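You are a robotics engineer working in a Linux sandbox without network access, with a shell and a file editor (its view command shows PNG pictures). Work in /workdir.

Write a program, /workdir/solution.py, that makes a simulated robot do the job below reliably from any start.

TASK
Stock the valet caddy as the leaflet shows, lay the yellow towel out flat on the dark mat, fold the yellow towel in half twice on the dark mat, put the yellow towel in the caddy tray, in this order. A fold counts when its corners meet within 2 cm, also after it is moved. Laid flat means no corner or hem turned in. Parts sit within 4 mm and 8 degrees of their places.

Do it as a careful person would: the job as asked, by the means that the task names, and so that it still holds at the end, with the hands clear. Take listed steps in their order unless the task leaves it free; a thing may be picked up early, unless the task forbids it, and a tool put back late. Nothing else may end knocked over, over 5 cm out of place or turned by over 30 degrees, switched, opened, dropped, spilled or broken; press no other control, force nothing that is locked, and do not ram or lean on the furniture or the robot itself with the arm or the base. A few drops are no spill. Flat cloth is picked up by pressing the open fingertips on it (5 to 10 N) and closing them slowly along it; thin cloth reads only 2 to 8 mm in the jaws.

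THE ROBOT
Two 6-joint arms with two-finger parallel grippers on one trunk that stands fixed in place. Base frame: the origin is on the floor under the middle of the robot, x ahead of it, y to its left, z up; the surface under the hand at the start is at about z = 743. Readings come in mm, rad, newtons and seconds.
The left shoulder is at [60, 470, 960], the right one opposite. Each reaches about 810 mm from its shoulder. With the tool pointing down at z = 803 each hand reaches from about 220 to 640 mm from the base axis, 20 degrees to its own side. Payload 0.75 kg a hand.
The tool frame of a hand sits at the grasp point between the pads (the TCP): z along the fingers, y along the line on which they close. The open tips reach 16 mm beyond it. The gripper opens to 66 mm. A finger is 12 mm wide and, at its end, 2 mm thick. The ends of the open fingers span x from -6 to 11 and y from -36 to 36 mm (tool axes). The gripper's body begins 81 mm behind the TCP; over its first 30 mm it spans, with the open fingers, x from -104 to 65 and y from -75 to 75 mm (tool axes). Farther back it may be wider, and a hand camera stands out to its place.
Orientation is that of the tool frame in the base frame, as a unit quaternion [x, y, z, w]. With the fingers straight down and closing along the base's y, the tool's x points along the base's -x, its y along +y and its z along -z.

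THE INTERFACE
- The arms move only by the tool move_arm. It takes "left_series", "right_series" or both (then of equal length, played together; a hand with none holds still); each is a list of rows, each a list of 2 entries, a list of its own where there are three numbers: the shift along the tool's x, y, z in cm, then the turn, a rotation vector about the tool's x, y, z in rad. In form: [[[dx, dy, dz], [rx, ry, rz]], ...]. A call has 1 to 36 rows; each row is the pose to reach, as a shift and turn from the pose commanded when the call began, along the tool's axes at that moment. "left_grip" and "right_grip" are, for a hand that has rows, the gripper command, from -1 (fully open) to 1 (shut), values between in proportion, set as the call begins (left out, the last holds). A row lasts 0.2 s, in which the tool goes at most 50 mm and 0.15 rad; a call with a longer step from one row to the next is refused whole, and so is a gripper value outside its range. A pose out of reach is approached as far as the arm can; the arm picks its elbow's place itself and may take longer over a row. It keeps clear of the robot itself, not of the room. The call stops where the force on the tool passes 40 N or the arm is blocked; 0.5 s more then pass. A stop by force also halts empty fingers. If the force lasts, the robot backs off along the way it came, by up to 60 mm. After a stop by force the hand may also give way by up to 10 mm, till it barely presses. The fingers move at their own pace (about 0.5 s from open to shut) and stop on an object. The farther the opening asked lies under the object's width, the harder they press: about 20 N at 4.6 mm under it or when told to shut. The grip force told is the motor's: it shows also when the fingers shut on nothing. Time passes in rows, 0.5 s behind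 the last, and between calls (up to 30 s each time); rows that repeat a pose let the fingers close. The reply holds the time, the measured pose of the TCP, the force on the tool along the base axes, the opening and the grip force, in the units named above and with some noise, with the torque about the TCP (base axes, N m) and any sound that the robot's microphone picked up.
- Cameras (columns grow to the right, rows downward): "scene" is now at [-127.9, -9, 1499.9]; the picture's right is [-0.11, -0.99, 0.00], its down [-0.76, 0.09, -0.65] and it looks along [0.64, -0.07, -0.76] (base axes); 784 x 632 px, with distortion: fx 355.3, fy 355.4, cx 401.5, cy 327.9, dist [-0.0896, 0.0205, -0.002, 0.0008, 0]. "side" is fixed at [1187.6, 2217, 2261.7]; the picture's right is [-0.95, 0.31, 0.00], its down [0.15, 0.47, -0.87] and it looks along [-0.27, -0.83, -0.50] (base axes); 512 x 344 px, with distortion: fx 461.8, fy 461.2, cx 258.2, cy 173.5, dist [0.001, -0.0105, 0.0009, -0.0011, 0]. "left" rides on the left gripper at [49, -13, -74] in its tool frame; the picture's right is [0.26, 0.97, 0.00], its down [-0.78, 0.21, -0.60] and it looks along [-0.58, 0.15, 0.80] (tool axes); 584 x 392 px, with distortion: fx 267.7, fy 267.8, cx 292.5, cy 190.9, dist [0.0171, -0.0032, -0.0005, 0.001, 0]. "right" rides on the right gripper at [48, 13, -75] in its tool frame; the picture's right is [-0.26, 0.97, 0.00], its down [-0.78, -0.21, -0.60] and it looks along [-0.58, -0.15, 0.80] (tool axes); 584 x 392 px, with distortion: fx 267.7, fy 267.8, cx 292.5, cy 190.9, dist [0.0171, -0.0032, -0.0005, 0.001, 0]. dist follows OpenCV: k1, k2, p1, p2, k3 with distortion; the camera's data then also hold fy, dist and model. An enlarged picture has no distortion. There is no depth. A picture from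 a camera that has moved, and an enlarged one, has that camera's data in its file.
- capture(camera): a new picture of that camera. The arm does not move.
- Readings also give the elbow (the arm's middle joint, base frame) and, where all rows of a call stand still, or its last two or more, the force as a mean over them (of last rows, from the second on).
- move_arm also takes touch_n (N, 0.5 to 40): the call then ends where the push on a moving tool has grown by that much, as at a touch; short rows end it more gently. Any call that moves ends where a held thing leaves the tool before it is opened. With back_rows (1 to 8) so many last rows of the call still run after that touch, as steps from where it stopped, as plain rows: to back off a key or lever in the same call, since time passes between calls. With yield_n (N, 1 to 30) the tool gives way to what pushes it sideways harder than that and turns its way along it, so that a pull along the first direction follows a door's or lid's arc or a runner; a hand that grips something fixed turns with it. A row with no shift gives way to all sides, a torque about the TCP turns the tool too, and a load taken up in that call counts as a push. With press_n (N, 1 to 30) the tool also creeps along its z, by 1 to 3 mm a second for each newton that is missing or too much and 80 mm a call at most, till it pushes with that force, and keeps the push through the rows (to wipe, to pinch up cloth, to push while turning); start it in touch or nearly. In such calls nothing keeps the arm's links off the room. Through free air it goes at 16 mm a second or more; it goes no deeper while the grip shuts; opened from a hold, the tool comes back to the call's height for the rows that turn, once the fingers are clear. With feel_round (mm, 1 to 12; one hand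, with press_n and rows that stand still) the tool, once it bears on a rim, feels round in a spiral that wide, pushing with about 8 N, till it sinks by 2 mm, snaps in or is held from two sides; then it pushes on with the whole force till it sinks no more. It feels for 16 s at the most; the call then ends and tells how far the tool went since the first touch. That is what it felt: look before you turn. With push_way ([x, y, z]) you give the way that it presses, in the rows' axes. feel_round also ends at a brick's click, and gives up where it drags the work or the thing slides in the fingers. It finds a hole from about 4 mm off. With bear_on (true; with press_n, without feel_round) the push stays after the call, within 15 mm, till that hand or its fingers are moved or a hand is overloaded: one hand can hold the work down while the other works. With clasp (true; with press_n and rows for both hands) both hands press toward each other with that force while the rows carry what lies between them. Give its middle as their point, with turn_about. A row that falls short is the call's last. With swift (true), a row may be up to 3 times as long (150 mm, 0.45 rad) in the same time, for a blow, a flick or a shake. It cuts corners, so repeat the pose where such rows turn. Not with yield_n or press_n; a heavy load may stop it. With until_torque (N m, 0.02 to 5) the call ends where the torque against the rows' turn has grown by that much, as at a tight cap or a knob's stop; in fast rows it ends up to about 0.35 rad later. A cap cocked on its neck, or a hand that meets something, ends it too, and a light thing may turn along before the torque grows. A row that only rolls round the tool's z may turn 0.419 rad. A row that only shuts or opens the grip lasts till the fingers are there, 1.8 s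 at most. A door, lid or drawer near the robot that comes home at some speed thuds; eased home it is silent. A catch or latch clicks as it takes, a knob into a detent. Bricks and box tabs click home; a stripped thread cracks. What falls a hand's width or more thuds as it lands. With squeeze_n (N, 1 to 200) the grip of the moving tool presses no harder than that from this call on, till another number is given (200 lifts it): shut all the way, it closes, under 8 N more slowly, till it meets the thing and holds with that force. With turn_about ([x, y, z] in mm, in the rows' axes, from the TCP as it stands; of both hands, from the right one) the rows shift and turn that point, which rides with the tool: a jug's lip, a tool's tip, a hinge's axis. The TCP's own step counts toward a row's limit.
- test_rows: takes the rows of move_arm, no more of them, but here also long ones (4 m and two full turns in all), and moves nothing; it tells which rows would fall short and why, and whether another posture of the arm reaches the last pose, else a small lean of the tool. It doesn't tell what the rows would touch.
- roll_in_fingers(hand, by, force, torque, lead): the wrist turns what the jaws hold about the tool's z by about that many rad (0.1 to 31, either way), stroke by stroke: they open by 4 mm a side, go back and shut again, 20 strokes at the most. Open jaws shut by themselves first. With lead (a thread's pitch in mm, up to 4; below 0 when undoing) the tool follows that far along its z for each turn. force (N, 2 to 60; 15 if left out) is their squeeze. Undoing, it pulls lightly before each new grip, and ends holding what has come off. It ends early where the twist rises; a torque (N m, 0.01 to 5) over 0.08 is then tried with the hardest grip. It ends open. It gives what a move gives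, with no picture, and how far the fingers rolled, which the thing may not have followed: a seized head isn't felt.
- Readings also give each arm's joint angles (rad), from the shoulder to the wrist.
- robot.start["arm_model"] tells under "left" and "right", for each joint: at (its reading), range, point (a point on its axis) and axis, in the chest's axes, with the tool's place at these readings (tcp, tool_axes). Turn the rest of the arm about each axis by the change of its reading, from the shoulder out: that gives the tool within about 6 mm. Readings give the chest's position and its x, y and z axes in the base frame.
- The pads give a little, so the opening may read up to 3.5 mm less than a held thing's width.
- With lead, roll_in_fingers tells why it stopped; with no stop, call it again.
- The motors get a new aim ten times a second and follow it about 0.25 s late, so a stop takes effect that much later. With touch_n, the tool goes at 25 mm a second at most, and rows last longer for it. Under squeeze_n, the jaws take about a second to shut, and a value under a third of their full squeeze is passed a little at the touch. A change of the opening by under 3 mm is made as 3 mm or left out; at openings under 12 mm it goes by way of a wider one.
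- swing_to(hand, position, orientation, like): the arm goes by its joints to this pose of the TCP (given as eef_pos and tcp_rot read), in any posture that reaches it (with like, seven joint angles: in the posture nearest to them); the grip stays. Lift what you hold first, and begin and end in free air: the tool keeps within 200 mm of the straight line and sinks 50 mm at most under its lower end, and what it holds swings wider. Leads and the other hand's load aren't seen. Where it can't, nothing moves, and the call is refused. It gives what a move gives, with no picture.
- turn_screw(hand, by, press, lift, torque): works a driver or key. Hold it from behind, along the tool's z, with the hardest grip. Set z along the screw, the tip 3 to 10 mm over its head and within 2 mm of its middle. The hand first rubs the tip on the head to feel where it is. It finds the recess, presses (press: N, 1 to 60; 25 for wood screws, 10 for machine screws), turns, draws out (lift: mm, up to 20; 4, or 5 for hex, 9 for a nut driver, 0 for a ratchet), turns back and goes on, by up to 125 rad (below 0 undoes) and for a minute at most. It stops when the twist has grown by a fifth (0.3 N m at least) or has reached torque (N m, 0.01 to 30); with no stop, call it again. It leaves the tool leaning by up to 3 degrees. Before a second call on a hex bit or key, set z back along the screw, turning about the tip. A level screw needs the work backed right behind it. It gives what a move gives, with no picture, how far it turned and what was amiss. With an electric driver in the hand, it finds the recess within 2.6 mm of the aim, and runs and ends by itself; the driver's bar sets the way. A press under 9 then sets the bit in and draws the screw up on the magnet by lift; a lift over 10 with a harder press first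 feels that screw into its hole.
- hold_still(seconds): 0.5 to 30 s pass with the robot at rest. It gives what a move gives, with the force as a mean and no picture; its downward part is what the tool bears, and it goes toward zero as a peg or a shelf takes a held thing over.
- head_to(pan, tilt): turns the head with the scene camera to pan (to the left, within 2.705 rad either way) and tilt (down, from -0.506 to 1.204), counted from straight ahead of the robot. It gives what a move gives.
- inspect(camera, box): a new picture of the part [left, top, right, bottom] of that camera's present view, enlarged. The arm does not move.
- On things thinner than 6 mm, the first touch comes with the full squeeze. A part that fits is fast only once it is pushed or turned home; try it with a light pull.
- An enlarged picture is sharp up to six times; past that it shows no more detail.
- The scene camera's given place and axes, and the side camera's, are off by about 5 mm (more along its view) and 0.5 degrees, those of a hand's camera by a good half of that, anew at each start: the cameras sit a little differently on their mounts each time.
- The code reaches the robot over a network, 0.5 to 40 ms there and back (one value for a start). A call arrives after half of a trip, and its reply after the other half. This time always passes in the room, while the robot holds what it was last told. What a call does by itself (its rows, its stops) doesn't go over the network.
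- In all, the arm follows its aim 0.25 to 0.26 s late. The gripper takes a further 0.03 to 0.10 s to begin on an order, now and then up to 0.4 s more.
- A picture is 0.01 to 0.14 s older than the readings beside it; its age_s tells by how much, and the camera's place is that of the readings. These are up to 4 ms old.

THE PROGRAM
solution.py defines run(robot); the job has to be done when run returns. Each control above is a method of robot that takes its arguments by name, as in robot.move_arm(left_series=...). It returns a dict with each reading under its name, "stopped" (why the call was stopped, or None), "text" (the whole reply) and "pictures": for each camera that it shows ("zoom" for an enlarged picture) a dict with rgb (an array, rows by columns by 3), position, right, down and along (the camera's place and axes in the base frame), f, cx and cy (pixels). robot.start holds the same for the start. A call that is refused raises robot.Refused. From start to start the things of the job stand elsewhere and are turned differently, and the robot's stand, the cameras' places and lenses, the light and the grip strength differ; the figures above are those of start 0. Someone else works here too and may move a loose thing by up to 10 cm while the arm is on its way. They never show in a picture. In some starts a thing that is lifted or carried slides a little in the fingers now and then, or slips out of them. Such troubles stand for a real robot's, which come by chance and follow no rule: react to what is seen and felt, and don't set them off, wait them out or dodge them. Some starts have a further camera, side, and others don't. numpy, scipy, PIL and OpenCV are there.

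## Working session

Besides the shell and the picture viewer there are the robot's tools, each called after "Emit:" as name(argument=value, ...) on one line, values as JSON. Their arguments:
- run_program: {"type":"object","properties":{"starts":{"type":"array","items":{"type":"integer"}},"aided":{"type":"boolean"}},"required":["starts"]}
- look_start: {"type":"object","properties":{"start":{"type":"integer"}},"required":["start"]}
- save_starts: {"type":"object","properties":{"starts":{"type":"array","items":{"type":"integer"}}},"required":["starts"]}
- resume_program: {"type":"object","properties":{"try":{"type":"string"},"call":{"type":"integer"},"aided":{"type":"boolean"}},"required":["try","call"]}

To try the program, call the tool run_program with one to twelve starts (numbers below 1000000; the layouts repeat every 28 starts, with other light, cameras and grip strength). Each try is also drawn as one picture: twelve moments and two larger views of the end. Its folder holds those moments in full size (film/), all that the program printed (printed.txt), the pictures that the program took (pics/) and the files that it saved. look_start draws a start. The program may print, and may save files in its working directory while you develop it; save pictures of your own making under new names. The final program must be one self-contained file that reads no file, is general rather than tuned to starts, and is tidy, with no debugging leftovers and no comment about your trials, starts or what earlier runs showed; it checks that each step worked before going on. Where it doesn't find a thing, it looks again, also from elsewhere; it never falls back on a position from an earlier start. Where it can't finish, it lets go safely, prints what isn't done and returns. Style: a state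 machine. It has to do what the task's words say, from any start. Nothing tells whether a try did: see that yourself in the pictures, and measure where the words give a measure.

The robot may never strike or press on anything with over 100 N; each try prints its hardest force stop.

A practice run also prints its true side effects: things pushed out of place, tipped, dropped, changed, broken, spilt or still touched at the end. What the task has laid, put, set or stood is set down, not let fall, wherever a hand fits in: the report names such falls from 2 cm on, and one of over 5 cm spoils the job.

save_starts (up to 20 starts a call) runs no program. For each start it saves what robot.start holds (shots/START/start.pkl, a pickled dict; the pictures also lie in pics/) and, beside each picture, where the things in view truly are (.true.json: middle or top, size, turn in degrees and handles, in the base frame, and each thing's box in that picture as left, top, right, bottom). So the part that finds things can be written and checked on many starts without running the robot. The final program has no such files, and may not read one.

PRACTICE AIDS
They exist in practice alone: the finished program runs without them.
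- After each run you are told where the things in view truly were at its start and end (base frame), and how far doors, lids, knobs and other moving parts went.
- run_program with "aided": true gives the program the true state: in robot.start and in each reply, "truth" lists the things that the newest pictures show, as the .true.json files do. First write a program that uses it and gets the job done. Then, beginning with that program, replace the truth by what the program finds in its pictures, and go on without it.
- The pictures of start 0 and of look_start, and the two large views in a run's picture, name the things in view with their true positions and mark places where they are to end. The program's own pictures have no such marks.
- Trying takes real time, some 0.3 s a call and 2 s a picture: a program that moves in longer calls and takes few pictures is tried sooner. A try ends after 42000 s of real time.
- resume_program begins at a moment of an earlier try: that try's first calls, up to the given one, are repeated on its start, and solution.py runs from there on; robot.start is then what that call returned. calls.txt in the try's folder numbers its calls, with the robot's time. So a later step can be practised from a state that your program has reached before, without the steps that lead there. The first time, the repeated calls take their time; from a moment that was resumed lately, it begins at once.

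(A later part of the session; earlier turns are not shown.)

```bash
cd /workdir; cat src/90_towel_job.py src/95_run.py
```

```text
EASY_REACH = np.array([428.0, 0.0])         # both hands reach the near and far hem of a towel that lies here
FOLDING = [(190, 170), (146, 110), (118, 92)]    # the fingertips' way: short of the other end, and height
OVERLAP = np.array([0.0, 0.0])              # a corner is laid so far beyond the one under it, as the layers creep
RIDGE_OPENING = 50.0
STRIP = np.tile([WHOLE, HALF], 2)
ASIDE = 0.52                                # the left hand's tilt that makes room for the right


class Job(Stocking):
    """The further states, which spread, fold and stow the towel."""

    def __init__(self, robot):
        super().__init__(robot)
        self.towel = None       # its outline as last seen
        self.left_at = None     # where it was last put down
        self.shunned = None     # a point at which it has no corner to be taken
        self.layered = False    # whether its corners may lie on one another
        self.turns = {}         # for each hand that holds a corner, the yaw at which to lay it
        self.lip = False        # whether its far hem was left standing up
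        self.inset = HEM_INSET  # how far from its corners that hem was held
        self.spreads = 0        # how often it has been spread since it was opened out

    def free_near(self, spot, room=SIDE / 2 + 92):
        """The point nearest to a spot that leaves some room between itself and the stocked caddy."""
        return np.array([spot[0], max([spot[1]] + [foot[1] + room for _, foot in self.standing()])])

    def on_mat_near(self, spot):
        """The like, for the middle of the towel when it is to lie wholly on the mat."""
        play = MAT_HALF - SIDE / 2 - [9, 12]
        return np.clip(self.free_near(spot), self.mat.origin - play, self.mat.origin + play)

    def on_mat(self, outline):
        return bool(np.all(np.abs(self.mat.local(outline.border)) < MAT_HALF + 2 * FRINGE))

    def seek_towel(self):
        spots = [self.left_at] * (self.left_at is not None) + list(self.mat.world([[100, 370], [0, 0], [0, -400]]))
        for spot in spots:
            self.towel = scan(self.rig, self.rig.arms, spot, 430 if self.towel else 330)
            if len(self.towel.border):
                self.left_at = self.towel.middle
                return self.towel
        raise Trouble("the towel is not to be seen")

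    def find_towel(self):
        """Looks at the towel and decides what it needs next."""
        for arm in self.rig.arms:
            arm.obstacles = self.standing()
        outline, lipped, self.lip = self.seek_towel(), self.lip, False
        towel('scan')  # dev
        if abs(outline.box()[0].yaw) > 0.5 or not outline.measures(WHOLE, 90, 25, 90):
            return State.DRAW_OUT
        if outline.is_flat() and abs(outline.box()[0].yaw) < 0.2:
            return State.FOLD_ONCE if self.on_mat(outline) else State.SHIFT
        if lipped and outline.measures(WHOLE, 32, 12, 24):
            return State.TURN_BACK
        return State.SPREAD if outline.flaw(*NEAR_HEM) < 40 and self.spreads < 4 else State.DRAW_OUT

    def corner_pinch(self, arm, corner, inward, along, turn, laid_yaw, slide=STILL):
        """The place at which to pinch near a corner, so that the hand has about the laid yaw
        once it has made a turn."""
        middle = corner + (FLAP + PINCH_OPENING / 2) * inward + HEM_INSET * along
        return pinch_place(arm, middle, inward, self.level_at(middle) + 1.5, laid_yaw - turn, stroke=slide)

    def draw_out(self):
        """Hangs the towel from its best corner and draws it out along the bench."""
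        rig, (left, right) = self.rig, self.rig.arms
        inner, scale = (self.towel.middle, 40) if self.shunned is None else (self.shunned, 8)
        for corner in sorted(self.towel.corners(), key=lambda corner: corner.flaw - length(corner.point - inner) / scale):
            along, inward = sorted(corner.ways, key=lambda way: way @ across(corner.inward))
            turn = wrap(-math.pi / 4 - bearing(inward))
            slides = [-45 * along - 25 * inward, -45 * along, -70 * inward] * self.layered + [STILL]
            pinches = ((self.corner_pinch(left, corner.point, inward, along, turn, -0.7 * math.pi, slide), slide) for slide in slides)
            place, slide = next(((place, slide) for place, slide in pinches if place), (None, None))
            if place:
                break
        else:
            return self.fetch()
        trace('corner', corner.point, corner.flaw, corner.parts, place.yaw, turn, 'slide', slide)  # dev
        rig.rest(right)
        self.shunned = place.tip[:2]
        if not pinch(rig, left, place, slide):
            raise Trouble("the fingers did not catch the towel")
        drop = math.sqrt(2) * SIDE - 40
        start = np.array([max(self.mat.origin[0] - 120, 325), max(self.mat.origin[1] - 170, -160)])
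        yaw = min(place.yaw + turn + 2 * math.pi * np.arange(-1, 2), key=lambda yaw: abs(yaw + 0.7))
        self.left_at, self.shunned, self.spreads = np.array([start[0], 180.0]), None, 0
        lead(rig, {left: [at(place.tip[:2] + 50 * corner.inward, MAT_Z + drop + 25)]}, speed=160)
        lead(rig, {left: [at(start, MAT_Z + drop + 25)]}, {left: yaw}, pause=4)
        lead(rig, {left: [[start[0], y, MAT_Z + z] for y, z in ((start[1] + 100, drop - 40), (290, 50), (350, 25))]})
        towel('kite')  # dev
        return State.DOUBLE

    def fetch(self):
        """Brings a towel whose corners the left hand does not reach to the middle."""
        rig, outline = self.rig, self.towel
        points = outline.border + 35 * unit(outline.middle - outline.border)
        arm = min(rig.arms, key=lambda arm: length(outline.middle - arm.shoulder[:2]))
        middle = min([outline.middle, *points], key=lambda point: max(length(point - arm.shoulder[:2]), 580))
        rig.rest(rig.other(arm))
        places = [pinch_place(arm, middle, across(heading(yaw)), CLOTH_Z + 8, yaw)
                  for yaw in arm.azimuth(middle) + np.arange(-2.4, 2.5, 0.4)]
        if not pinch(rig, arm, max(filter(None, places), default=None,
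                                   key=lambda place: clearance(place, PINCH_OPENING, self.standing()))):
            raise Trouble("the fingers did not catch the towel")
        self.lay_down([arm])
        return State.FIND_TOWEL

    def double(self):
        """Takes the towel's trailing corner with the other hand and lays the towel down
        doubled, so that a corner next to the first one stands out on top."""
        rig, (left, right) = self.rig, self.rig.arms
        held = left.place.tip[:2]
        outline = glance(rig, right, held - 1.15 * SIDE * LEFTWARD)
        tip = outline.border[length(outline.border - held).argmax()]
        near = outline.border[length(outline.border - tip) < 80]
        inward = unit(unit(near - tip).sum(0))
        trace('tip', tip, length(tip - held), inward, [(c.point, c.flaw) for c in outline.corners()[:1]])  # dev
        self.layered = bool(length(tip - held) < 1.05 * SIDE)
        if self.layered:
            raise Trouble("the towel is not held by a corner")
        for middle, way in ((tip + 56 * inward - 13 * across(inward), inward), (tip + 35 * inward, across(inward))):
            if pinch(rig, right, pinch_place(right, middle, way, self.level_at(middle) + 1.5, 0.3)):
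                break
        else:
            raise Trouble("the fingers did not catch the towel")
        drop, width = 0.72 * SIDE, span(rig) - 2
        end = np.array([DECK_X + drop + 125, max(self.mat.origin[1] + 55, -90)])
        track = laying(end, AHEAD, drop, 70.0, 24.0)
        lifted = at(between_hands(rig) - 50 * LEFTWARD, track[0, 2])
        self.left_at = end - 80 * AHEAD
        lead(rig, abreast(rig, [lifted, track[0] + [45, 10, 0]], width),
             {right: right.place.yaw + wrap(math.pi / 2 - bearing(inward))})
        width = stretch(rig, 365.0)
        lead(rig, abreast(rig, track[:1], width), pause=3)
        towel('hang1')  # dev
        lead(rig, abreast(rig, track[1:], width), speed=110)
        unpinch(rig, {right: -LEFTWARD})
        towel('triangle')  # dev
        return State.TAKE_SECOND

    def take_second(self):
        """Takes the corner next to the one that the left hand holds."""
        rig, (left, right) = self.rig, self.rig.arms
        held = left.place.tip[:2]
        outline = glance(rig, right, held - [0.65 * SIDE, 0.65 * SIDE])
        corners = [corner for corner in outline.corners() if 0.72 < length(corner.point - held) / SIDE < 1.06]
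        trace('second', [(c.point, c.flaw, length(c.point - held)) for c in corners[:2]])  # dev
        if not corners or corners[0].flaw > 8:
            raise Trouble("no second corner of the towel stands out")
        corner = corners[0]
        along, inward = sorted(corner.ways, key=lambda way: -way @ (held - corner.point))
        turn = -bearing(inward)
        place, laid_yaw = self.corner_pinch(right, corner.point, inward, along, turn, math.pi / 2), left.place.yaw + math.pi / 4
        if length(corner.point - held) < 270:
            lead(rig, {left: [left.place.tip + 10 * UP]}, tilts={left: 0.5}, speed=10)
        if not pinch(rig, right, place):
            raise Trouble("the fingers did not catch the towel")
        self.turns = {left: laid_yaw, right: place.yaw + turn}
        return State.OPEN_OUT

    def open_out(self):
        """Lifts the towel by the two corners and lays it out toward the robot."""
        rig, middle = self.rig, self.on_mat_near(EASY_REACH)
        track = laying(middle - (SIDE / 2 - 54) * AHEAD, -AHEAD, SIDE - 60, 60.0, 22.0)
        top, width = track[0, 2], min(span(rig), SIDE - 2 * HEM_INSET - 20)
        way = unit((rig.left.place.tip - rig.right.place.tip)[:2])
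        self.left_at = middle
        lead(rig, abreast(rig, [at(between_hands(rig) + 60 * AHEAD, top)], width, way))
        lead(rig, abreast(rig, [at(middle, top)], width), self.turns)
        width = stretch(rig, SIDE - HEM_INSET)
        lead(rig, abreast(rig, track[:1], width), pause=4)
        lead(rig, abreast(rig, track[1:], width), speed=110)
        towel('laid2'); trace('span', span(rig), width)  # dev
        unpinch(rig, {arm: -AHEAD + 0.2 * arm.side * LEFTWARD for arm in rig.arms})
        return State.FIND_TOWEL

    def turn_over(self, hem, depth, layers, middle):
        """Takes a hem with one fingertip of each hand standing so deep within it, on so many
        layers, and lays the towel out around a middle with that hem on the other side. Returns
        where the fingertips are to let go."""
        rig, way, places = self.rig, AHEAD if hem == NEAR_HEM else -AHEAD, {}
        corners, inward = self.towel.hem(*hem)
        sweep, grasp = np.sign(depth) * inward, abs(depth)
        for arm, corner, other in zip(rig.arms, corners, corners[::-1]):
            held = corner + (FRINGE + depth) * inward + self.inset * unit(other - corner)
            places[arm] = scoop_place(arm, held, sweep, self.level_at(held), layers, -arm.side * math.pi / 2)
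        hover(rig, places, SCOOP_OPENING)
        for arm, place in places.items():
            scoop(rig, arm, place, sweep)
            if not has_cloth(arm):
                raise Trouble("the fingers did not catch the towel's hem")
        self.left_at = middle
        track = laying(middle + (SIDE / 2 - grasp) * way, way, SIDE - grasp, 50.0, 10.0)
        width = hoist(rig, inward, at([EASY_REACH[0], middle[1]], track[0, 2]), wrap(bearing(way) - bearing(inward)))
        if hem == FAR_HEM:
            width = stretch(rig, SIDE - self.inset)
        lead(rig, abreast(rig, track[:1], width), pause=4)
        lead(rig, abreast(rig, track[1:], width), speed=110)
        towel('laid')  # dev
        return abreast(rig, at(track[-1], CLOTH_Z + 5), width)

    def spread(self):
        """Turns the towel over by its near hem, so that what was tucked under comes to lie on top.
        The scooped hem keeps a crease and is left standing up as a lip."""
        self.spreads += 1
        self.inset = 22.0 + min(self.towel.raggedness(NEAR_HEM, 60) / 2, 18)
        unroll(self.rig, self.turn_over(NEAR_HEM, HEM_GRASP, 1, self.on_mat_near(EASY_REACH).clip([0, -25], [413, 25])), AHEAD)
        self.lip = True
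        return State.FIND_TOWEL

    def turn_back(self):
        """Turns the towel over onto the mat by the lip, which bends the crease out of it."""
        self.turn_over(FAR_HEM, -8.0, 0, self.on_mat_near(EASY_REACH))
        let_lie(self.rig, dict.fromkeys(self.rig.arms, -AHEAD), 20.0)
        return State.FIND_TOWEL

    def shift(self):
        """Draws the flat towel wholly onto the mat."""
        rig, middle = self.rig, self.towel.box()[0].origin
        self.left_at = self.on_mat_near(self.mat.origin + 0.8 * (self.on_mat_near(EASY_REACH) - self.mat.origin))
        stroke = self.left_at - middle
        arm = min(rig.arms, key=lambda arm: length(middle + 100 * unit(stroke) - arm.shoulder[:2]))
        places = (pinch_place(arm, middle + ahead * unit(stroke), across(unit(stroke)), CLOTH_Z, arm.azimuth(middle), stroke=stroke)
                  for ahead in (110, 80, 50, 20))
        rig.rest(rig.other(arm))
        with Drag(rig, arm, next(filter(None, places), None), PINCH_OPENING) as drag:
            drag.to(drag.spot + stroke)
        return State.FIND_TOWEL

    def fold_once(self):
        """Pinches the towel up along its middle, so that its halves fall together, and lays it
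        down with its ends near and far and its open side to the right."""
        rig, corners = self.rig, self.towel.quad()
        near_end = max(DECK_X + 105, self.mat.origin[0] - MAT_HALF[0] + 25)
        end = self.free_near([near_end + SIDE / 2, max(-40, self.mat.origin[1] - 50)], 244.0).clip(None, [math.inf, 0])
        sides = corners[:2].mean(0), corners[2:].mean(0)
        line = unit(sides[0] - sides[1])
        c = towel('before'); Dev.before = c; trace('ERR true', corners.mean(0) - c[:, :2].mean(0))  # dev
        pinch_together(rig, {arm: pinch_place(arm, side - arm.side * 50 * line, across(line), CLOTH_Z, -math.pi / 2)
                             for arm, side in zip(rig.arms, sides)}, RIDGE_OPENING)
        track, tilts = skimming(end, LEFTWARD, SIDE / 2 - 14), {rig.left: 0.25}
        self.left_at, self.shunned, self.layered = end - SIDE / 6 * LEFTWARD, end, True
        width = hoist(rig, STILL, at(end - 60 * LEFTWARD, track[0, 2] + 10), wrap(math.pi - bearing(line)), tilts)
        lead(rig, abreast(rig, track[:1], width, -AHEAD), tilts=tilts, speed=80, pause=3)
        towel('hung'); trace('ERR end', end, rig.left.place.tip, rig.right.place.tip); jaws(rig, rig.left); jaws(rig, rig.right)  # dev
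        lead(rig, abreast(rig, track[1:], width, -AHEAD), tilts=tilts, speed=80)
        towel('fold1')  # dev
        let_lie(rig, dict.fromkeys(rig.arms, 0.5 * LEFTWARD))
        self.withdraw()
        return State.MATCH_ONCE

    def match_once(self):
        """Lays the upper half's edge on the lower half's at both ends. Slack would push it out
        again, and is therefore drawn round the crease."""
        rig, arm, level = self.rig, self.rig.right, MAT_Z + 2 * LAYER
        rig.rest(rig.left)
        trace('FOLD turned', fold_dist(towel('turned')))  # dev
        if not self.seek_towel().measures(STRIP, 45, 25, 35):
            raise Trouble("the first fold is not even")
        rig.rest(rig.left)
        for number in (NEAR_RIGHT, FAR_RIGHT):
            corner, outwards = self.towel.corner(number)
            side, end = sorted(outwards, key=lambda way: way @ LEFTWARD)
            slack = match_edges(rig, arm, over_corner(arm, corner, outwards, level), side[None], 0.0)[0]
            towel('swept')  # dev
            by_crease = drag_place(arm, at(corner - 60 * end - (SIDE / 2 - 40) * side, level), arm.place.yaw, slack)
            if slack > 8 and by_crease:
                with Drag(rig, arm, by_crease) as drag:
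                    drag.to(drag.spot - (slack - 2) * side, tries=3)
                trace('VARIANT slack', round(slack)); towel('matched')  # dev
        if not self.seek_towel().measures(STRIP, 25, 25, 30):
            raise Trouble("the first fold is not even")
        return State.FOLD_AGAIN

    def take_end(self):
        """Scoops up both layers of the folded towel's near end; returns how far each hand holds it
        from its corner, inward and to the left."""
        rig, (left, right), offsets = self.rig, self.rig.arms, {}
        corners, inward = self.towel.hem(*NEAR_HEM)
        corners = dict(zip(rig.arms, corners))

        def place(arm, attempt=0):
            inset, tilt, more_dip = (-20, ASIDE, 0.05) if arm is left else (24, 0.0, 0.0)
            grasp = END_GRASP + 4 * attempt
            held = corners[arm] + (FRINGE + grasp) * inward + inset * across(inward)
            return scoop_place(arm, held, inward, MAT_Z, 2, -math.pi / 2, tilt, grasp, more_dip + 0.03 * attempt)

        hover(rig, {arm: place(arm) for arm in rig.arms}, SCOOP_OPENING)
        for arm, least, most in ((right, 2.3, 8.5), (left, 1.2, 20.0)):
            for attempt in range(3):
                held = scoop(rig, arm, place(arm, attempt), inward, END_GRASP + 4 * attempt)
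                trace('ERR scooped', arm.name, arm.width)  # dev
                if least < arm.width < most:
                    break
            if not has_cloth(arm):
                raise Trouble("the fingers did not catch the towel's end")
            offsets[arm] = Frame(corners[arm], bearing(inward)).local(held)
        return offsets

    def fold_again(self):
        """Lifts the near end and draws it back till the far one is in easy reach; then lays it on that one."""
        rig, (left, right), corners = self.rig, self.rig.arms, self.towel.quad()
        way = unit(np.array([1, -1, -1, 1]) @ corners)
        offsets = self.take_end()
        width, line = 0.99 * span(rig), unit((left.place.tip - right.place.tip)[:2])
        ahead = max(EASY_REACH[0], self.mat.origin[0] - 42) - between_hands(rig)[0]
        far_end = Frame(between_hands(rig) + ahead * way, bearing(way))
        track = [at(far_end.world([-back, 0]), MAT_Z + height) for back, height in [(ahead - 10, 70)] + FOLDING]
        self.left_at, self.shunned = far_end.world([-SIDE / 4, 0]), far_end.world([-SIDE / 2, SIDE / 4])
        towel('held'); trace('ERR held', *offsets.values(), [arm.width for arm in rig.arms])  # dev
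        lead(rig, abreast(rig, track[:2], width, line), tilts={left: ASIDE}, speed=90, pause=2)
        towel('pulled')  # dev
        guess = far_end.world([25, -width / 2 - offsets[right][1]])
        for tilt, stops in ((-0.22, track[2:]), (-0.36, [track[-1] - at(15 * across(way), 0.0)])):
            lead(rig, abreast(rig, stops, width, line), tilts={left: ASIDE, right: tilt}, speed=90, pause=3)
            view = rig.look(right)
            under = Outline([view], guess, 200).corner_near(guess, [-way, across(way)])
            keep('lower', view, guess=guess, side=-1); trace('ERR lower', guess, under)  # dev
            if under is not None:
                break
        else:
            raise Trouble("the towel's far end is not to be seen")
        spot = Frame(under, far_end.yaw).world(offsets[right] * [-1, 1] + OVERLAP)
        ends = {arm: at(spot + shift, MAT_Z + 4 * LAYER + 7)
                for arm, shift in ((right, 0), (left, (offsets[right] - offsets[left])[0] * way + width * across(way)))}
        yaw = far_end.yaw - math.pi / 2
        shy = 0.13 * (clearance(Place(np.zeros(3), yaw).with_tip(ends[right]), SCOOP_OPENING, right.obstacles) < 6)
        lead(rig, {arm: [end + at(-75 * way, 58.0), end + at(-45 * way, 30.0), end + 6 * UP] for arm, end in ends.items()},
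             dict.fromkeys(ends, yaw), {left: ASIDE + shy, right: shy}, speed=70, pause=2)
        for _ in range(2):
            rig.go({arm: arm.place.with_tip(end) for arm, end in ends.items()}, speed=30, pause=2)
        towel('placed'); trace('ERR tips', *[arm.place.tip - end for arm, end in ends.items()])  # dev
        let_lie(rig, dict.fromkeys(ends, way))
        self.withdraw()
        return State.MATCH_AGAIN

    def match_again(self):
        """Strokes the top corner flat and lays it on the others."""
        rig, level = self.rig, MAT_Z + 4 * LAYER
        if not self.seek_towel().measures(HALF, 35, 35, 40) or self.towel.seam() > 0.22:
            raise Trouble("the second fold is not even")
        trace('FRAME', self.towel.box()[0].yaw); trace('FOLD rough', fold_dist(towel('rough')))  # dev
        rig.rest(rig.left)
        corner, outwards = self.towel.corner(FAR_RIGHT)
        smooth(rig, rig.right, corner, unit([2, 1] @ outwards), level)
        towel('smoothed')  # dev
        if VARIANT(self) % 2: match_edges(rig, rig.right, over_corner(rig.right, corner, outwards, level), outwards, -3.0)  # dev
        even = self.seek_towel().measures(HALF, 30, 25, 30)
        trace('FRAME', self.towel.box()[0].yaw); trace('FOLD2', fold_dist(towel('fold2')))  # dev
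        if not even:
            raise Trouble("the second fold is not even")
        return State.STOW

    def withdraw(self):
        """Raises both hands and parts them."""
        self.rig.go({arm: arm.within_reach(arm.place.at_height(HOVER_Z).shifted([-20, 90 * arm.side, 0]))
                     for arm in self.rig.arms})

    def stowings(self, held, inward):
        """The ways to take the folded towel at a point and draw it over a rim squarely into the tray,
        the best first: the hand's first and last place and the way in which it goes to the last."""
        arm, packet = self.rig.right, Frame(self.towel.quad().mean(0), bearing(inward) - math.pi / 2)
        for quarters, roll in itertools.product((2, 3, 1), (-math.pi / 2, math.pi / 2)):
            grip = scoop_place(arm, held, inward, MAT_Z, 4, roll, grasp=STACK_GRASP)
            laid = Frame(self.caddy.world(TRAY_MIDDLE), self.caddy.yaw + quarters * math.pi / 2)
            end, way = laid.world(packet.local(held) - [0, 11]), -across(heading(laid.yaw))
            corners_hidden = abs(wrap(laid.yaw - 2.1 - arm.azimuth(end))) > 2.5
            if grip is None or corners_hidden or over_rim(end, way)[0, 0] < DECK_X + 45:
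                continue
            yaw = arm.azimuth(end) + wrap(grip.yaw + laid.yaw - packet.yaw - arm.azimuth(end))
            last = Place(np.zeros(3), yaw, grip.tilt * heading(yaw)).with_tip(at(end, TRAY_Z + 14))
            gap = min(clearance(place, SCOOP_OPENING, arm.obstacles) for place in (last, last.shifted(at(10 * way, 20.0))))
            if gap > 5 and abs(yaw - arm.azimuth(end)) < 2.2 and arm.reaches(last, last.shifted(at(25 * way, 30.0))):
                trace('LAID', quarters, roll, laid.yaw - packet.yaw + self.towel.box()[0].yaw, 0)  # dev
                yield grip, last, way

    def stow(self):
        """Takes the folded towel by the crease that wraps all its layers and draws it over the rim into the tray."""
        rig, arm = self.rig, self.rig.right
        rig.rest(rig.left)
        self.locate_caddy()
        corners, inward = self.towel.hem(*NEAR_HEM)
        place, last, way = next(self.stowings(np.mean(corners, 0) + STACK_GRASP * inward, inward), [None] * 3)
        if place is None:
            raise Trouble("the folded towel or the tray is out of reach")
        held = scoop(rig, arm, place, inward, STACK_GRASP)
        if not has_cloth(arm):
            raise Trouble("the fingers did not catch the folded towel")
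        trace('FOLD held', fold_dist(towel('held3')), arm.width, place.tilt)  # dev
        drop, tilts = STACK_DROP, {arm: place.tilt}
        track = over_rim(last.tip[:2], way)
        high = HOLE_Z + BOTTLE.height + drop + 45
        self.left_at, self.shunned = self.caddy.world(TRAY_MIDDLE), track[-1, :2] - SIDE / 4 * across(way)
        lead(rig, {arm: [at(held + 20 * inward, MAT_Z + 0.5 * drop), at(held + 0.6 * drop * inward, MAT_Z + drop),
                         at(held + 0.6 * drop * inward, high)]}, tilts=tilts, speed=90)
        lead(rig, {arm: [at(track[0], high)]}, {arm: last.yaw}, tilts, speed=100)
        lead(rig, {arm: track[:1]}, tilts=tilts, pause=3)
        lead(rig, {arm: track[1:]}, tilts=tilts, speed=70)
        trace('FOLD in', fold_dist(towel('in'))); jaws(rig, arm)  # dev
        let_lie(rig, {arm: 0.6 * way})
        return State.CHECK_TRAY

    def check_tray(self):
        """Lays the top corner, which creeps as the towel is moved, on the others again."""
        rig, arm = self.rig, self.rig.right
        self.towel = scan(rig, [arm], self.left_at, 330)
        c = towel('tray'); trace('TRAY', self.caddy.local(self.towel.middle) - TRAY_MIDDLE, fold_dist(c))  # dev
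        if self.towel.measures(HALF, 45, 35, 50):
            number = length(self.towel.quad() - self.shunned).argmax()
            corner, outwards = self.towel.corner(number)
            match_edges(rig, arm, over_corner(arm, corner, outwards, TRAY_Z + 4 * LAYER), outwards, -4.0)
            self.towel = scan(rig, [arm], self.left_at, 330)
            trace('FINAL', fold_dist(towel('tidied')))  # dev
        if not self.towel.measures(HALF, 45, 35, 50):
            raise Trouble("the towel does not lie folded in the tray")
        rig.rest(arm)
        return State.DONE

    def lay_down(self, holders):
        """Puts down the towel, however it hangs from the hands, where both reach it."""
        rig = self.rig
        if len(holders) == 2 and span(rig) < 200:
            rig.stay([holders.pop()], 3, opening=SCOOP_OPENING)
        for arm in set(rig.arms) - set(holders):
            rig.rest(arm)
        drop = SIDE if len(holders) == 2 else 1.3 * SIDE
        yaws = {arm: np.clip(arm.place.yaw, *arm.azimuth(EASY_REACH) + np.array([-2.0, 2.0])) for arm in holders}
        width = min(span(rig), SIDE - 2 * HEM_INSET) * (len(holders) - 1)
        track = np.array([at(EASY_REACH + [x, 0], MAT_Z + z) for x, z in ((170, drop + 30), (150, 0.8 * drop), (-110, 15))])
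        self.left_at, self.shunned = EASY_REACH, track[-1, :2]
        lead(rig, {arm: [at(arm.place.tip, track[0, 2]), *abreast(rig, track, width)[arm]] for arm in holders}, yaws)
        let_lie(rig, {arm: -AHEAD for arm in holders})

    def let_go(self):
        """Puts down whatever the hands hold."""
        super().let_go()
        holders = [arm for arm in self.rig.arms if has_cloth(arm)]
        if any(arm.place.tip[2] > MAT_Z + 45 for arm in holders):
            self.lay_down(holders)
        elif holders:
            self.shunned = holders[0].place.tip[:2]
            let_lie(self.rig, {arm: STILL for arm in holders})

    def recover(self):
        """Lets go with care; failing that, lowers the hands that hold the towel where they are and opens them."""
        for _ in range(2):
            with suppress(Trouble):
                return self.let_go()
        for arm in self.rig.arms:
            if not arm.load:
                with suppress(Trouble):
                    self.rig.move({arm: arm.within_reach(arm.place.at_height(min(arm.place.point[2], HOVER_Z)))}, speed=60)
                with suppress(Trouble):
                    self.rig.stay([arm], 3, opening=SCOOP_OPENING)

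    def stand_clear(self):
        for arm in self.rig.arms:
            with suppress(Trouble):
                self.rig.rest(arm)


PATIENCE = 5000.0       # seconds after which the towel is not begun anew
MOST_FAILURES = 6       # of any one state of the stocking
TASKS = {State.CHECK_STOCK: "stock the caddy", State.SHIFT: "lay the towel out flat",
         State.MATCH_AGAIN: "fold it twice", State.CHECK_TRAY: "put it in the tray"}       # by their last states
SETBACKS = (Trouble, ValueError, IndexError, cv2.error)     # the others come of a picture that makes no sense


def after_setback(job, state):
    """The state with which to go on once one has failed; None if it is time to give up."""
    job.failures[state] += 1
    if state >= State.FIND_TOWEL:
        return State.FIND_TOWEL if job.failures[state] < 4 * MOST_FAILURES else None
    if job.failures[state] >= MOST_FAILURES:
        return None
    return State.FIND_CADDY if state >= State.HAND_OVER else state


def run(robot):
    job, state = Job(robot), State.CALIBRATE
    while state is not State.DONE:
        watch(job, state)  # dev
        try:
            following = getattr(job, state.name.lower())()
        except SETBACKS as setback:
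            print(f"{state.name}: {setback}")
            blame(setback)  # dev
            job.recover()
            following = after_setback(job, state)
        if following is None or (following is State.DRAW_OUT and job.rig.time > PATIENCE):
            print("Not done:", "; ".join(task for last, task in TASKS.items() if last >= state))
            break
        state = following
    job.stand_clear()
```

```bash
cd /workdir; cat src/70_cloth.py
```

```text
# ---------------------------------------------------------------- handling the towel

PINCH_OPENING = 44.0
SCOOP_OPENING = 38.0
DRAG_OPENING = 16.0
FLAP = 16.0             # the cloth that a pinch leaves beyond its outer fingertip
HEM_GRASP = 26.0        # so much of a hem is between the fingers that have scooped it up
HEM_INSET = 26.0        # and so far from its corner
END_GRASP = 30.0        # so much of the folded towel
STACK_GRASP = 54.0      # and of the twice folded one
STACK_DROP = 114.0      # which then hangs so far below the fingertips
LAYER = 1.9             # the cloth's thickness
DIPS = {0: -0.12, 1: 0.033, 2: 0.135, 4: 0.12}      # a hand's lean with one fingertip on so many layers
PRESS = 6.0             # newtons
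CREEP = 2.0             # a hand lands this much farther from its shoulder than it came down
TRAIL = 9.0             # a pressing hand ends a slide this far short
STILL = np.zeros(2)
AHEAD, LEFTWARD = np.eye(2)


def pinch_place(arm, middle, way, level, yaw, tilt=0.0, stroke=STILL, dip=0.0):
    """The place, with a yaw near the one given, at which the fingertips close along about a way
    on a point, and from which they can make a stroke. The hand leans along its heading by the
    tilt, or more, and along the way by the dip. None if out of reach."""
    azimuth = arm.azimuth(middle)
    yaws = azimuth + wrap(bearing(way) + np.array([0.5, -0.5]) * math.pi - azimuth)
    leans = sorted(np.arange(tilt or -0.35, 0.76, 0.05), key=abs)
    for square in sorted(yaws, key=lambda other: abs(other - yaw)):
        outward = np.sign(math.cos(square - azimuth))
        for askew, lean in itertools.product((0.0, 0.15, -0.15, 0.3, -0.3, 0.45, -0.45, 0.6, -0.6), leans):
            ahead = heading(square + askew)
            place = Place(np.zeros(3), square + askew, outward * lean * ahead + dip * (way @ across(ahead)) * across(ahead))
            place = standing_on(place, at(middle, level))
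            ends = [place, place.shifted(at(stroke, 0.0))]
            if (all(clearance(end, PINCH_OPENING, arm.obstacles) > 7 for end in ends)
                    and arm.reaches(*ends, place.shifted(at(6 * heading(azimuth), 25.0)))):
                return place
    return None


def standing_on(place, point):
    """A place shifted so that the fingertips stand on a point with their lower corners."""
    return place.with_tip(point + 8 * abs(place.axes[2, 0]) * UP)


def land(rig, arm):
    """Presses the fingertips down until they sink no more."""
    for _ in range(4):
        before = arm.place.tip[2]
        rig.press({arm: STILL}, PRESS, rows=6)
        trace('  pressed', arm.place.tip, arm.force)  # dev
        if arm.force[2] > 5 and (arm.place.tip[2] > before - 0.7 or arm.place.tip[2] < CLOTH_Z + 1):
            return


def hover(rig, places, opening, height=55.0):
    """Brings the hands over their places, unless they are there."""
    if not all(places.values()):
        raise Trouble("the towel is out of reach")
    if all(length(arm.place.tip[:2] - place.tip[:2]) < 25 and abs(arm.place.yaw - place.yaw) < 0.3 for arm, place in places.items()):
        return
    for arm in list(places) * (len(places) - 1):
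        rig.rest(arm)
    rig.go({arm: [arm.within_reach(stop) for stop in (arm.place.at_height(max(arm.place.point[2], HOVER_Z)),
                                                      place.at_height(HOVER_Z), place.shifted(height * UP))]
            for arm, place in places.items()}, opening=opening, pause=1)


def press_down(rig, arm, place, opening):
    """Brings the fingertips down on a place until they press there."""
    hover(rig, {arm: place}, opening)
    place = place.shifted(at(-CREEP * heading(arm.azimuth(place.tip)), 0.0))
    rig.go({arm: place.shifted(32 * UP)}, speed=60, opening=opening, pause=2)
    for height in (20, 10, 3):
        if arm.place.tip[2] > place.tip[2] + height + 3:
            rig.move({arm: arm.place.with_tip(place.tip + height * UP)}, speed=40, pause=2)
        trace('  down', arm.place.tip - place.tip, (arm.place.lean - place.lean) * 1000)  # dev
    land(rig, arm)


def close_on(rig, arm, sweep=STILL):
    """Closes the pressing fingertips along the cloth and eases off."""
    rig.press({arm: sweep}, PRESS, rows=7, opening=0.0, squeeze_n=16)
    trace('  pinched', arm.place.tip, arm.width)  # dev
    rig.go({arm: arm.place.shifted(10 * UP)}, speed=50)
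    jaws(rig, arm)  # dev


def has_cloth(arm):
    return 0.9 < arm.width < 20


def pinch(rig, arm, place, slide=STILL):
    """Pinches up the top layer of cloth, which it may first slide off those under it; tells
    whether it was caught."""
    press_down(rig, arm, place, PINCH_OPENING)
    if slide.any():
        rig.press({arm: slide + TRAIL * unit(slide)}, PRESS, rows=10)
    close_on(rig, arm)
    return has_cloth(arm)


def pinch_together(rig, places, opening):
    """Pinches the cloth up with both hands at once."""
    hover(rig, places, opening)
    for arm, place in places.items():
        press_down(rig, arm, place, opening)
    rig.press(dict.fromkeys(places, STILL), PRESS + 2, rows=4)
    trace('ERR landed', *[a.place.tip - p.tip for a, p in places.items()])  # dev
    rig.press(dict.fromkeys(places, STILL), PRESS + 2, rows=9, opening=0.0, squeeze_n=20)
    trace('ERR shut', *[a.place.tip - p.tip for a, p in places.items()], [a.width for a in places])  # dev
    if not all(map(has_cloth, places)):
        rig.press(dict.fromkeys(places, STILL), PRESS, rows=5, opening=opening)
        lift_off(rig, places)
        raise Trouble("the fingers did not catch the towel")


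def scoop_place(arm, held, inward, level, layers, yaw, tilt=0.0, grasp=HEM_GRASP, more_dip=0.0):
    """The place at which one fingertip stands on some layers of cloth and the other beside them."""
    middle = held - (grasp + SCOOP_OPENING - HEM_GRASP) / 2 * inward
    return pinch_place(arm, middle, inward, level + layers * LAYER / 2, yaw, tilt, held - middle,
                       dip=DIPS[layers] + more_dip)


def scoop(rig, arm, place, inward, grasp=HEM_GRASP):
    """Holds the cloth down with one fingertip while the other sweeps its edge up against it;
    returns the point that was held down."""
    press_down(rig, arm, place, grasp + SCOOP_OPENING - HEM_GRASP)
    way = unit(arm.place.axes[:2, 1] * (arm.place.axes[:2, 1] @ inward))
    held = arm.place.tip[:2] + arm.width / 2 * way
    more = 4.0
    if grasp == STACK_GRASP:    # by steps, lest the fingertip on top should shift the layers
        rig.press({arm: more * way}, PRESS, rows=3)
        for opening in np.arange(arm.width - 10, 14, -10):
            rig.press({arm: (5 + more) * way}, PRESS, rows=3, opening=opening)
            more = np.clip(0.7 * ((held - arm.place.tip[:2]) @ way - arm.width / 2), -3, 3)
    close_on(rig, arm, (arm.width / 2 + more) * way)
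    trace('  scooped', held, arm.place.tip[:2] - held, arm.width)  # dev
    return held


def lift_off(rig, arms):
    rig.move({arm: arm.within_reach(arm.place.shifted(60 * UP)) for arm in arms}, speed=70)


def drag_place(arm, point, yaw, room=32.0):
    """The most upright place, with a yaw near the one given, at which the fingertips press on a
    point and have some room to slide; None if there is none."""
    leans = sorted(plan_grid([-0.6, -0.6], [0.65, 0.65], 0.1).reshape(-1, 2), key=length)
    for lean, askew in itertools.product(leans, (0.0, 0.25, -0.25)):
        place = standing_on(Place(point, yaw + askew, lean), point)
        if (clearance(place, DRAG_OPENING, arm.obstacles) > 14
                and arm.reaches(place, place.shifted(at(room * heading(arm.azimuth(point)), 0.0)))):
            return place
    return None


class Drag:
    """Fingertips that press on the top layer of cloth and draw it along."""

    def __init__(self, rig, arm, place, opening=DRAG_OPENING):
        press_down(rig, arm, place, opening)
        self.rig, self.arm, self.command = rig, arm, arm.place.tip[:2]

    def __enter__(self):
        return self

    def __exit__(self, *_):
        """Takes the strain off first, so that the hand does not jump as it leaves the cloth."""
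        self._steer(self.spot + 0.3 * (self.command - self.spot))
        lift_off(self.rig, [self.arm])

    @property
    def spot(self):
        return self.arm.place.tip[:2]

    def _steer(self, command):
        shift, self.command = command - self.command, command
        self.rig.press({self.arm: shift}, PRESS, rows=4 + int(length(shift) / 12))

    def to(self, goal, tries=2):
        if clearance(self.arm.place.shifted(at(goal - self.spot, 0.0)), self.arm.width, self.arm.obstacles) < 1:
            raise Trouble(f"the {self.arm.name} hand has no room")
        self._steer(goal + 0.7 * TRAIL * unit(goal - self.spot))
        for _ in range(tries - 1):
            if length(goal - self.spot) > 2.5:
                self._steer(self.command + goal - self.spot)
        trace('  drag', goal - self.spot, 'lead', self.command - self.spot, self.arm.force)  # dev

    def edges(self, ways):
        """How far the towel reaches from the fingertips along some ways."""
        view = self.rig.look(self.arm)
        keep('pressing', view, tip=self.spot, outwards=ways)  # dev
        points = Outline([view], self.spot, 140).edge_points() - self.spot
        offsets = [(points @ way, np.abs(points @ across(way))) for way in ways]
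        edges = [out[(aside < 18) & (out > aside.clip(5))] for out, aside in offsets]
        if min(map(len, edges)) < 5:
            raise Trouble("the towel's edges are not to be seen")
        return np.array([np.median(edge) for edge in edges])


def over_corner(arm, corner, outwards, level):
    """The place at which to press near a corner with the camera above it."""
    inward, azimuth = -unit(outwards.sum(0)), arm.azimuth(corner)
    roll = np.clip(wrap(bearing(inward) - 0.26 * arm.side - azimuth), -2.6, 2.6)
    return drag_place(arm, at(corner + 60 * inward, level), azimuth + roll)


def match_edges(rig, arm, place, ways, overhang):
    """Draws the top layer over those under it till it stands out by an overhang along some ways.
    Only the outermost edge shows, so the layer is drawn in till the outline stays, which tells where
    the others end, and out till the outline comes along, which tells where it ends itself.
    Returns the slack that it has gained."""
    spots, reaches = np.zeros((2, 0, len(ways)))
    with Drag(rig, arm, place) as drag:
        start = drag.spot
        for _ in range(9):
            spots, reaches = np.vstack([spots, ways @ (drag.spot - start)]), np.vstack([reaches, drag.edges(ways)])
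            trace('SWEEP', spots[-1], 'reach', reaches[-1], 'edge', (spots + reaches)[-1] - reaches[0], sweep_truth(ways))  # dev
            top_seen, under_seen = np.ptp(spots + reaches, axis=0) > 3, np.ptp(reaches, axis=0) > 3
            matched = (spots + reaches).min(0) - reaches.min(0) + overhang
            if top_seen.all() and under_seen.all():
                drag.to(start + matched @ ways, tries=3)
                trace('SWEEP end', ways @ (drag.spot - start), matched, sweep_truth(ways))  # dev
                return spots.max(0) - matched
            drag.to(start + np.select([~under_seen, ~top_seen], [spots.min(0) - 7, spots.max(0) + 5], matched) @ ways)
    raise Trouble("the towel's corners lie too far apart")


def smooth(rig, arm, corner, outward, level):
    """Strokes a corner flat: one fingertip holds the cloth down while the other slides out over it."""
    stroke = (FULL_OPENING / 2 + TRAIL) * outward
    place = pinch_place(arm, corner - FULL_OPENING * outward, outward, level, arm.azimuth(corner), stroke=stroke, dip=0.04)
    press_down(rig, arm, place, 0.0)
    for opening in np.linspace(0, FULL_OPENING, 6)[1:]:
        rig.press({arm: stroke / 5}, PRESS, rows=3, opening=opening)
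        trace('  smooth', arm.place.tip - at(corner, 0.0), arm.width, arm.force)  # dev
    lift_off(rig, [arm])


def lead(rig, tracks, yaws=None, tilts=None, speed=130.0, pause=1):
    """Takes the fingertips that hold the towel through points, turning the hands evenly to
    their last yaws and tilts, and leaning them further only where their reach asks it."""
    tracks = {arm: np.vstack([arm.place.tip, points]) for arm, points in tracks.items()}
    legs = np.max([length(np.diff(points, axis=0)) for points in tracks.values()], 0) + 1e-3
    marks = np.r_[0, np.cumsum(legs)]
    stops = np.concatenate([np.linspace(a, b, math.ceil((b - a) / (0.2 * speed)) + 1)[1:]
                            for a, b in zip(marks, marks[1:])])
    paths = {arm: [] for arm in tracks}
    for arm, points in tracks.items():
        start, tilt = arm.place, (tilts or {}).get(arm, 0.0)
        turn, extra = (yaws or {}).get(arm, start.yaw) - start.yaw, start.lean - tilt * heading(start.yaw)
        for share in stops / marks[-1]:
            tip = np.array([np.interp(share * marks[-1], marks, column) for column in points.T])
            yaw = start.yaw + share * turn
            place = Place(tip, yaw, tilt * heading(yaw) + (1 - share) * extra).with_tip(tip)
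            paths[arm].append(arm.within_reach(place).with_tip(tip))
        if min(clearance(place, arm.width, arm.obstacles) for place in paths[arm]) < -3:
            raise Trouble(f"the {arm.name} hand has no room")
    rig.go(paths, speed=1.5 * speed, pause=pause)
    if any(arm.width < 0.5 for arm in tracks):
        raise Trouble("the towel slipped out of the fingers")


def unpinch(rig, outwards):
    """Lands the pinches, which hang low over the bench, backward so that their flaps trail
    outward; then opens the pressing fingers, which draws the pinched loops flat again."""
    paths = {}
    for arm, way in outwards.items():
        here = arm.place
        spot = here.tip[:2] - 12 * way
        place = pinch_place(arm, spot, across(heading(here.yaw)), CLOTH_Z + 6, here.yaw, stroke=40 * way)
        paths[arm] = place if place and abs(place.yaw - here.yaw) < 1 else here.with_tip(at(spot, CLOTH_Z + 6))
    rig.go(paths, speed=50, pause=1)
    for arm in outwards:
        land(rig, arm)
    for opening, slide in ((0.0, 18), (16.0, 9), (32.0, 9), (PINCH_OPENING + 6, 9)):
        rig.press({arm: slide * way for arm, way in outwards.items()}, PRESS, rows=4, opening=opening)
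        trace('  unpinch', *[arm.place.tip for arm in outwards])  # dev
    lift_off(rig, outwards)


def let_lie(rig, outwards, opening=SCOOP_OPENING):
    """Opens the hands and draws each up and outward off the towel."""
    rig.stay(list(outwards), 3, opening=opening)
    rig.go({arm: arm.within_reach(arm.place.shifted(at(20 * way, 45.0))) for arm, way in outwards.items()}, speed=60)


def unroll(rig, ends, way):
    """Lets go of a hem that is laid last, and brushes its curl out along the way."""
    stroke = at((HEM_GRASP + 9) * way, 0.0)
    places = {arm: arm.within_reach(arm.place.with_tip(end + stroke)) for arm, end in ends.items()}
    for share in (0.0, 0.0, 0.3, 0.65, 1.0):
        if share == 0.3:
            rig.stay(list(ends), 3, opening=18.0)
        rig.go({arm: places[arm].with_tip(end + share * stroke) for arm, end in ends.items()}, speed=35, pause=1)
    lift_off(rig, ends)


def span(rig):
    return float(length(rig.left.place.tip - rig.right.place.tip))


def between_hands(rig):
    return (rig.left.place.tip[:2] + rig.right.place.tip[:2]) / 2


def abreast(rig, middles, width, way=LEFTWARD):
    """Tracks for both hands, a width apart about the middles, the left one along the way."""
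    return {arm: np.asarray(middles) + arm.side * width / 2 * at(way, 0.0) for arm in rig.arms}


def hoist(rig, inward, goal, turn, tilts=None):
    """Lifts a hem that both hands hold till the towel hangs free, and turns it on the way to
    a point; returns how far apart the hands are."""
    width, way = span(rig) - 1, bearing(rig.left.place.tip - rig.right.place.tip)
    lifted = at(between_hands(rig) + 50 * inward, goal[2])
    lead(rig, abreast(rig, [lifted], width, heading(way)), tilts=tilts, speed=110)
    shares = np.linspace(0, 1, 7)[1:]
    lead(rig, abreast(rig, lifted + shares[:, None] * (goal - lifted), width, heading(way + shares * turn)),
         {arm: arm.place.yaw + turn for arm in rig.arms}, tilts, speed=100, pause=3)
    return width


def stretch(rig, most):
    """Draws the right hand away from the left till the towel between them is just taut."""
    left, right = rig.arms
    way, pulls = unit(right.place.tip - left.place.tip), []
    while span(rig) < most:
        rig.go({right: right.within_reach(right.place.shifted(8 * way))}, speed=40, pause=1)
        pulls.append((left.force - right.force) @ way / 2)
        trace('  stretch', span(rig), pulls[-1])  # dev
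        if pulls[-1] > min(pulls) + 3.0:
            break
    return span(rig) - 6


def laying(end, way, drop, slide, last_height):
    """The track along a way on which cloth that hangs by the drop below the fingertips is drawn
    out flat, while its low edge trails by the slide."""
    curve = [(0.0, 0.0, 1.0), (0.0, 0.35, 1.0), (0.2, 0.7, 0.85), (0.5, 0.85, 0.68), (0.8, 0.9, 0.41),
             (0.94, 0.95, 0.21), (1.0, 1.0, 0.0)]
    track = np.array([at(end - ((1 - a) * drop + (1 - b) * slide) * way, MAT_Z + max(c * drop, last_height))
                      for a, b, c in curve])
    track[0, 2] += 35
    track[:, 0] = track[:, 0].clip(DECK_X + 62, min(640, 745 + end[1]))
    return track


def skimming(end, way, drop):
    """The like for cloth that hangs double: it lands at a shallow slope, so that both hems trail."""
    curve = [(-30, drop + 25), (-30, drop + 8), (65, drop - 28), (0.8 * drop, 0.45 * drop), (drop, 12.0)]
    return np.array([at(end + (run - drop) * way, MAT_Z + height) for run, height in curve])


def over_rim(end, way):
    """The track along a way on which the folded towel is drawn into the tray. It comes in low, so that
    the tray's wall brushes its corners back."""
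    curve = [(-56, STACK_DROP - 14), (25, STACK_DROP - 22), (48, 68), (68, 48), (80, 22), (98, 5), (128, -7)]
    return np.array([at(end + (run - curve[-1][0]) * way, RIM_Z + height) for run, height in curve])
```

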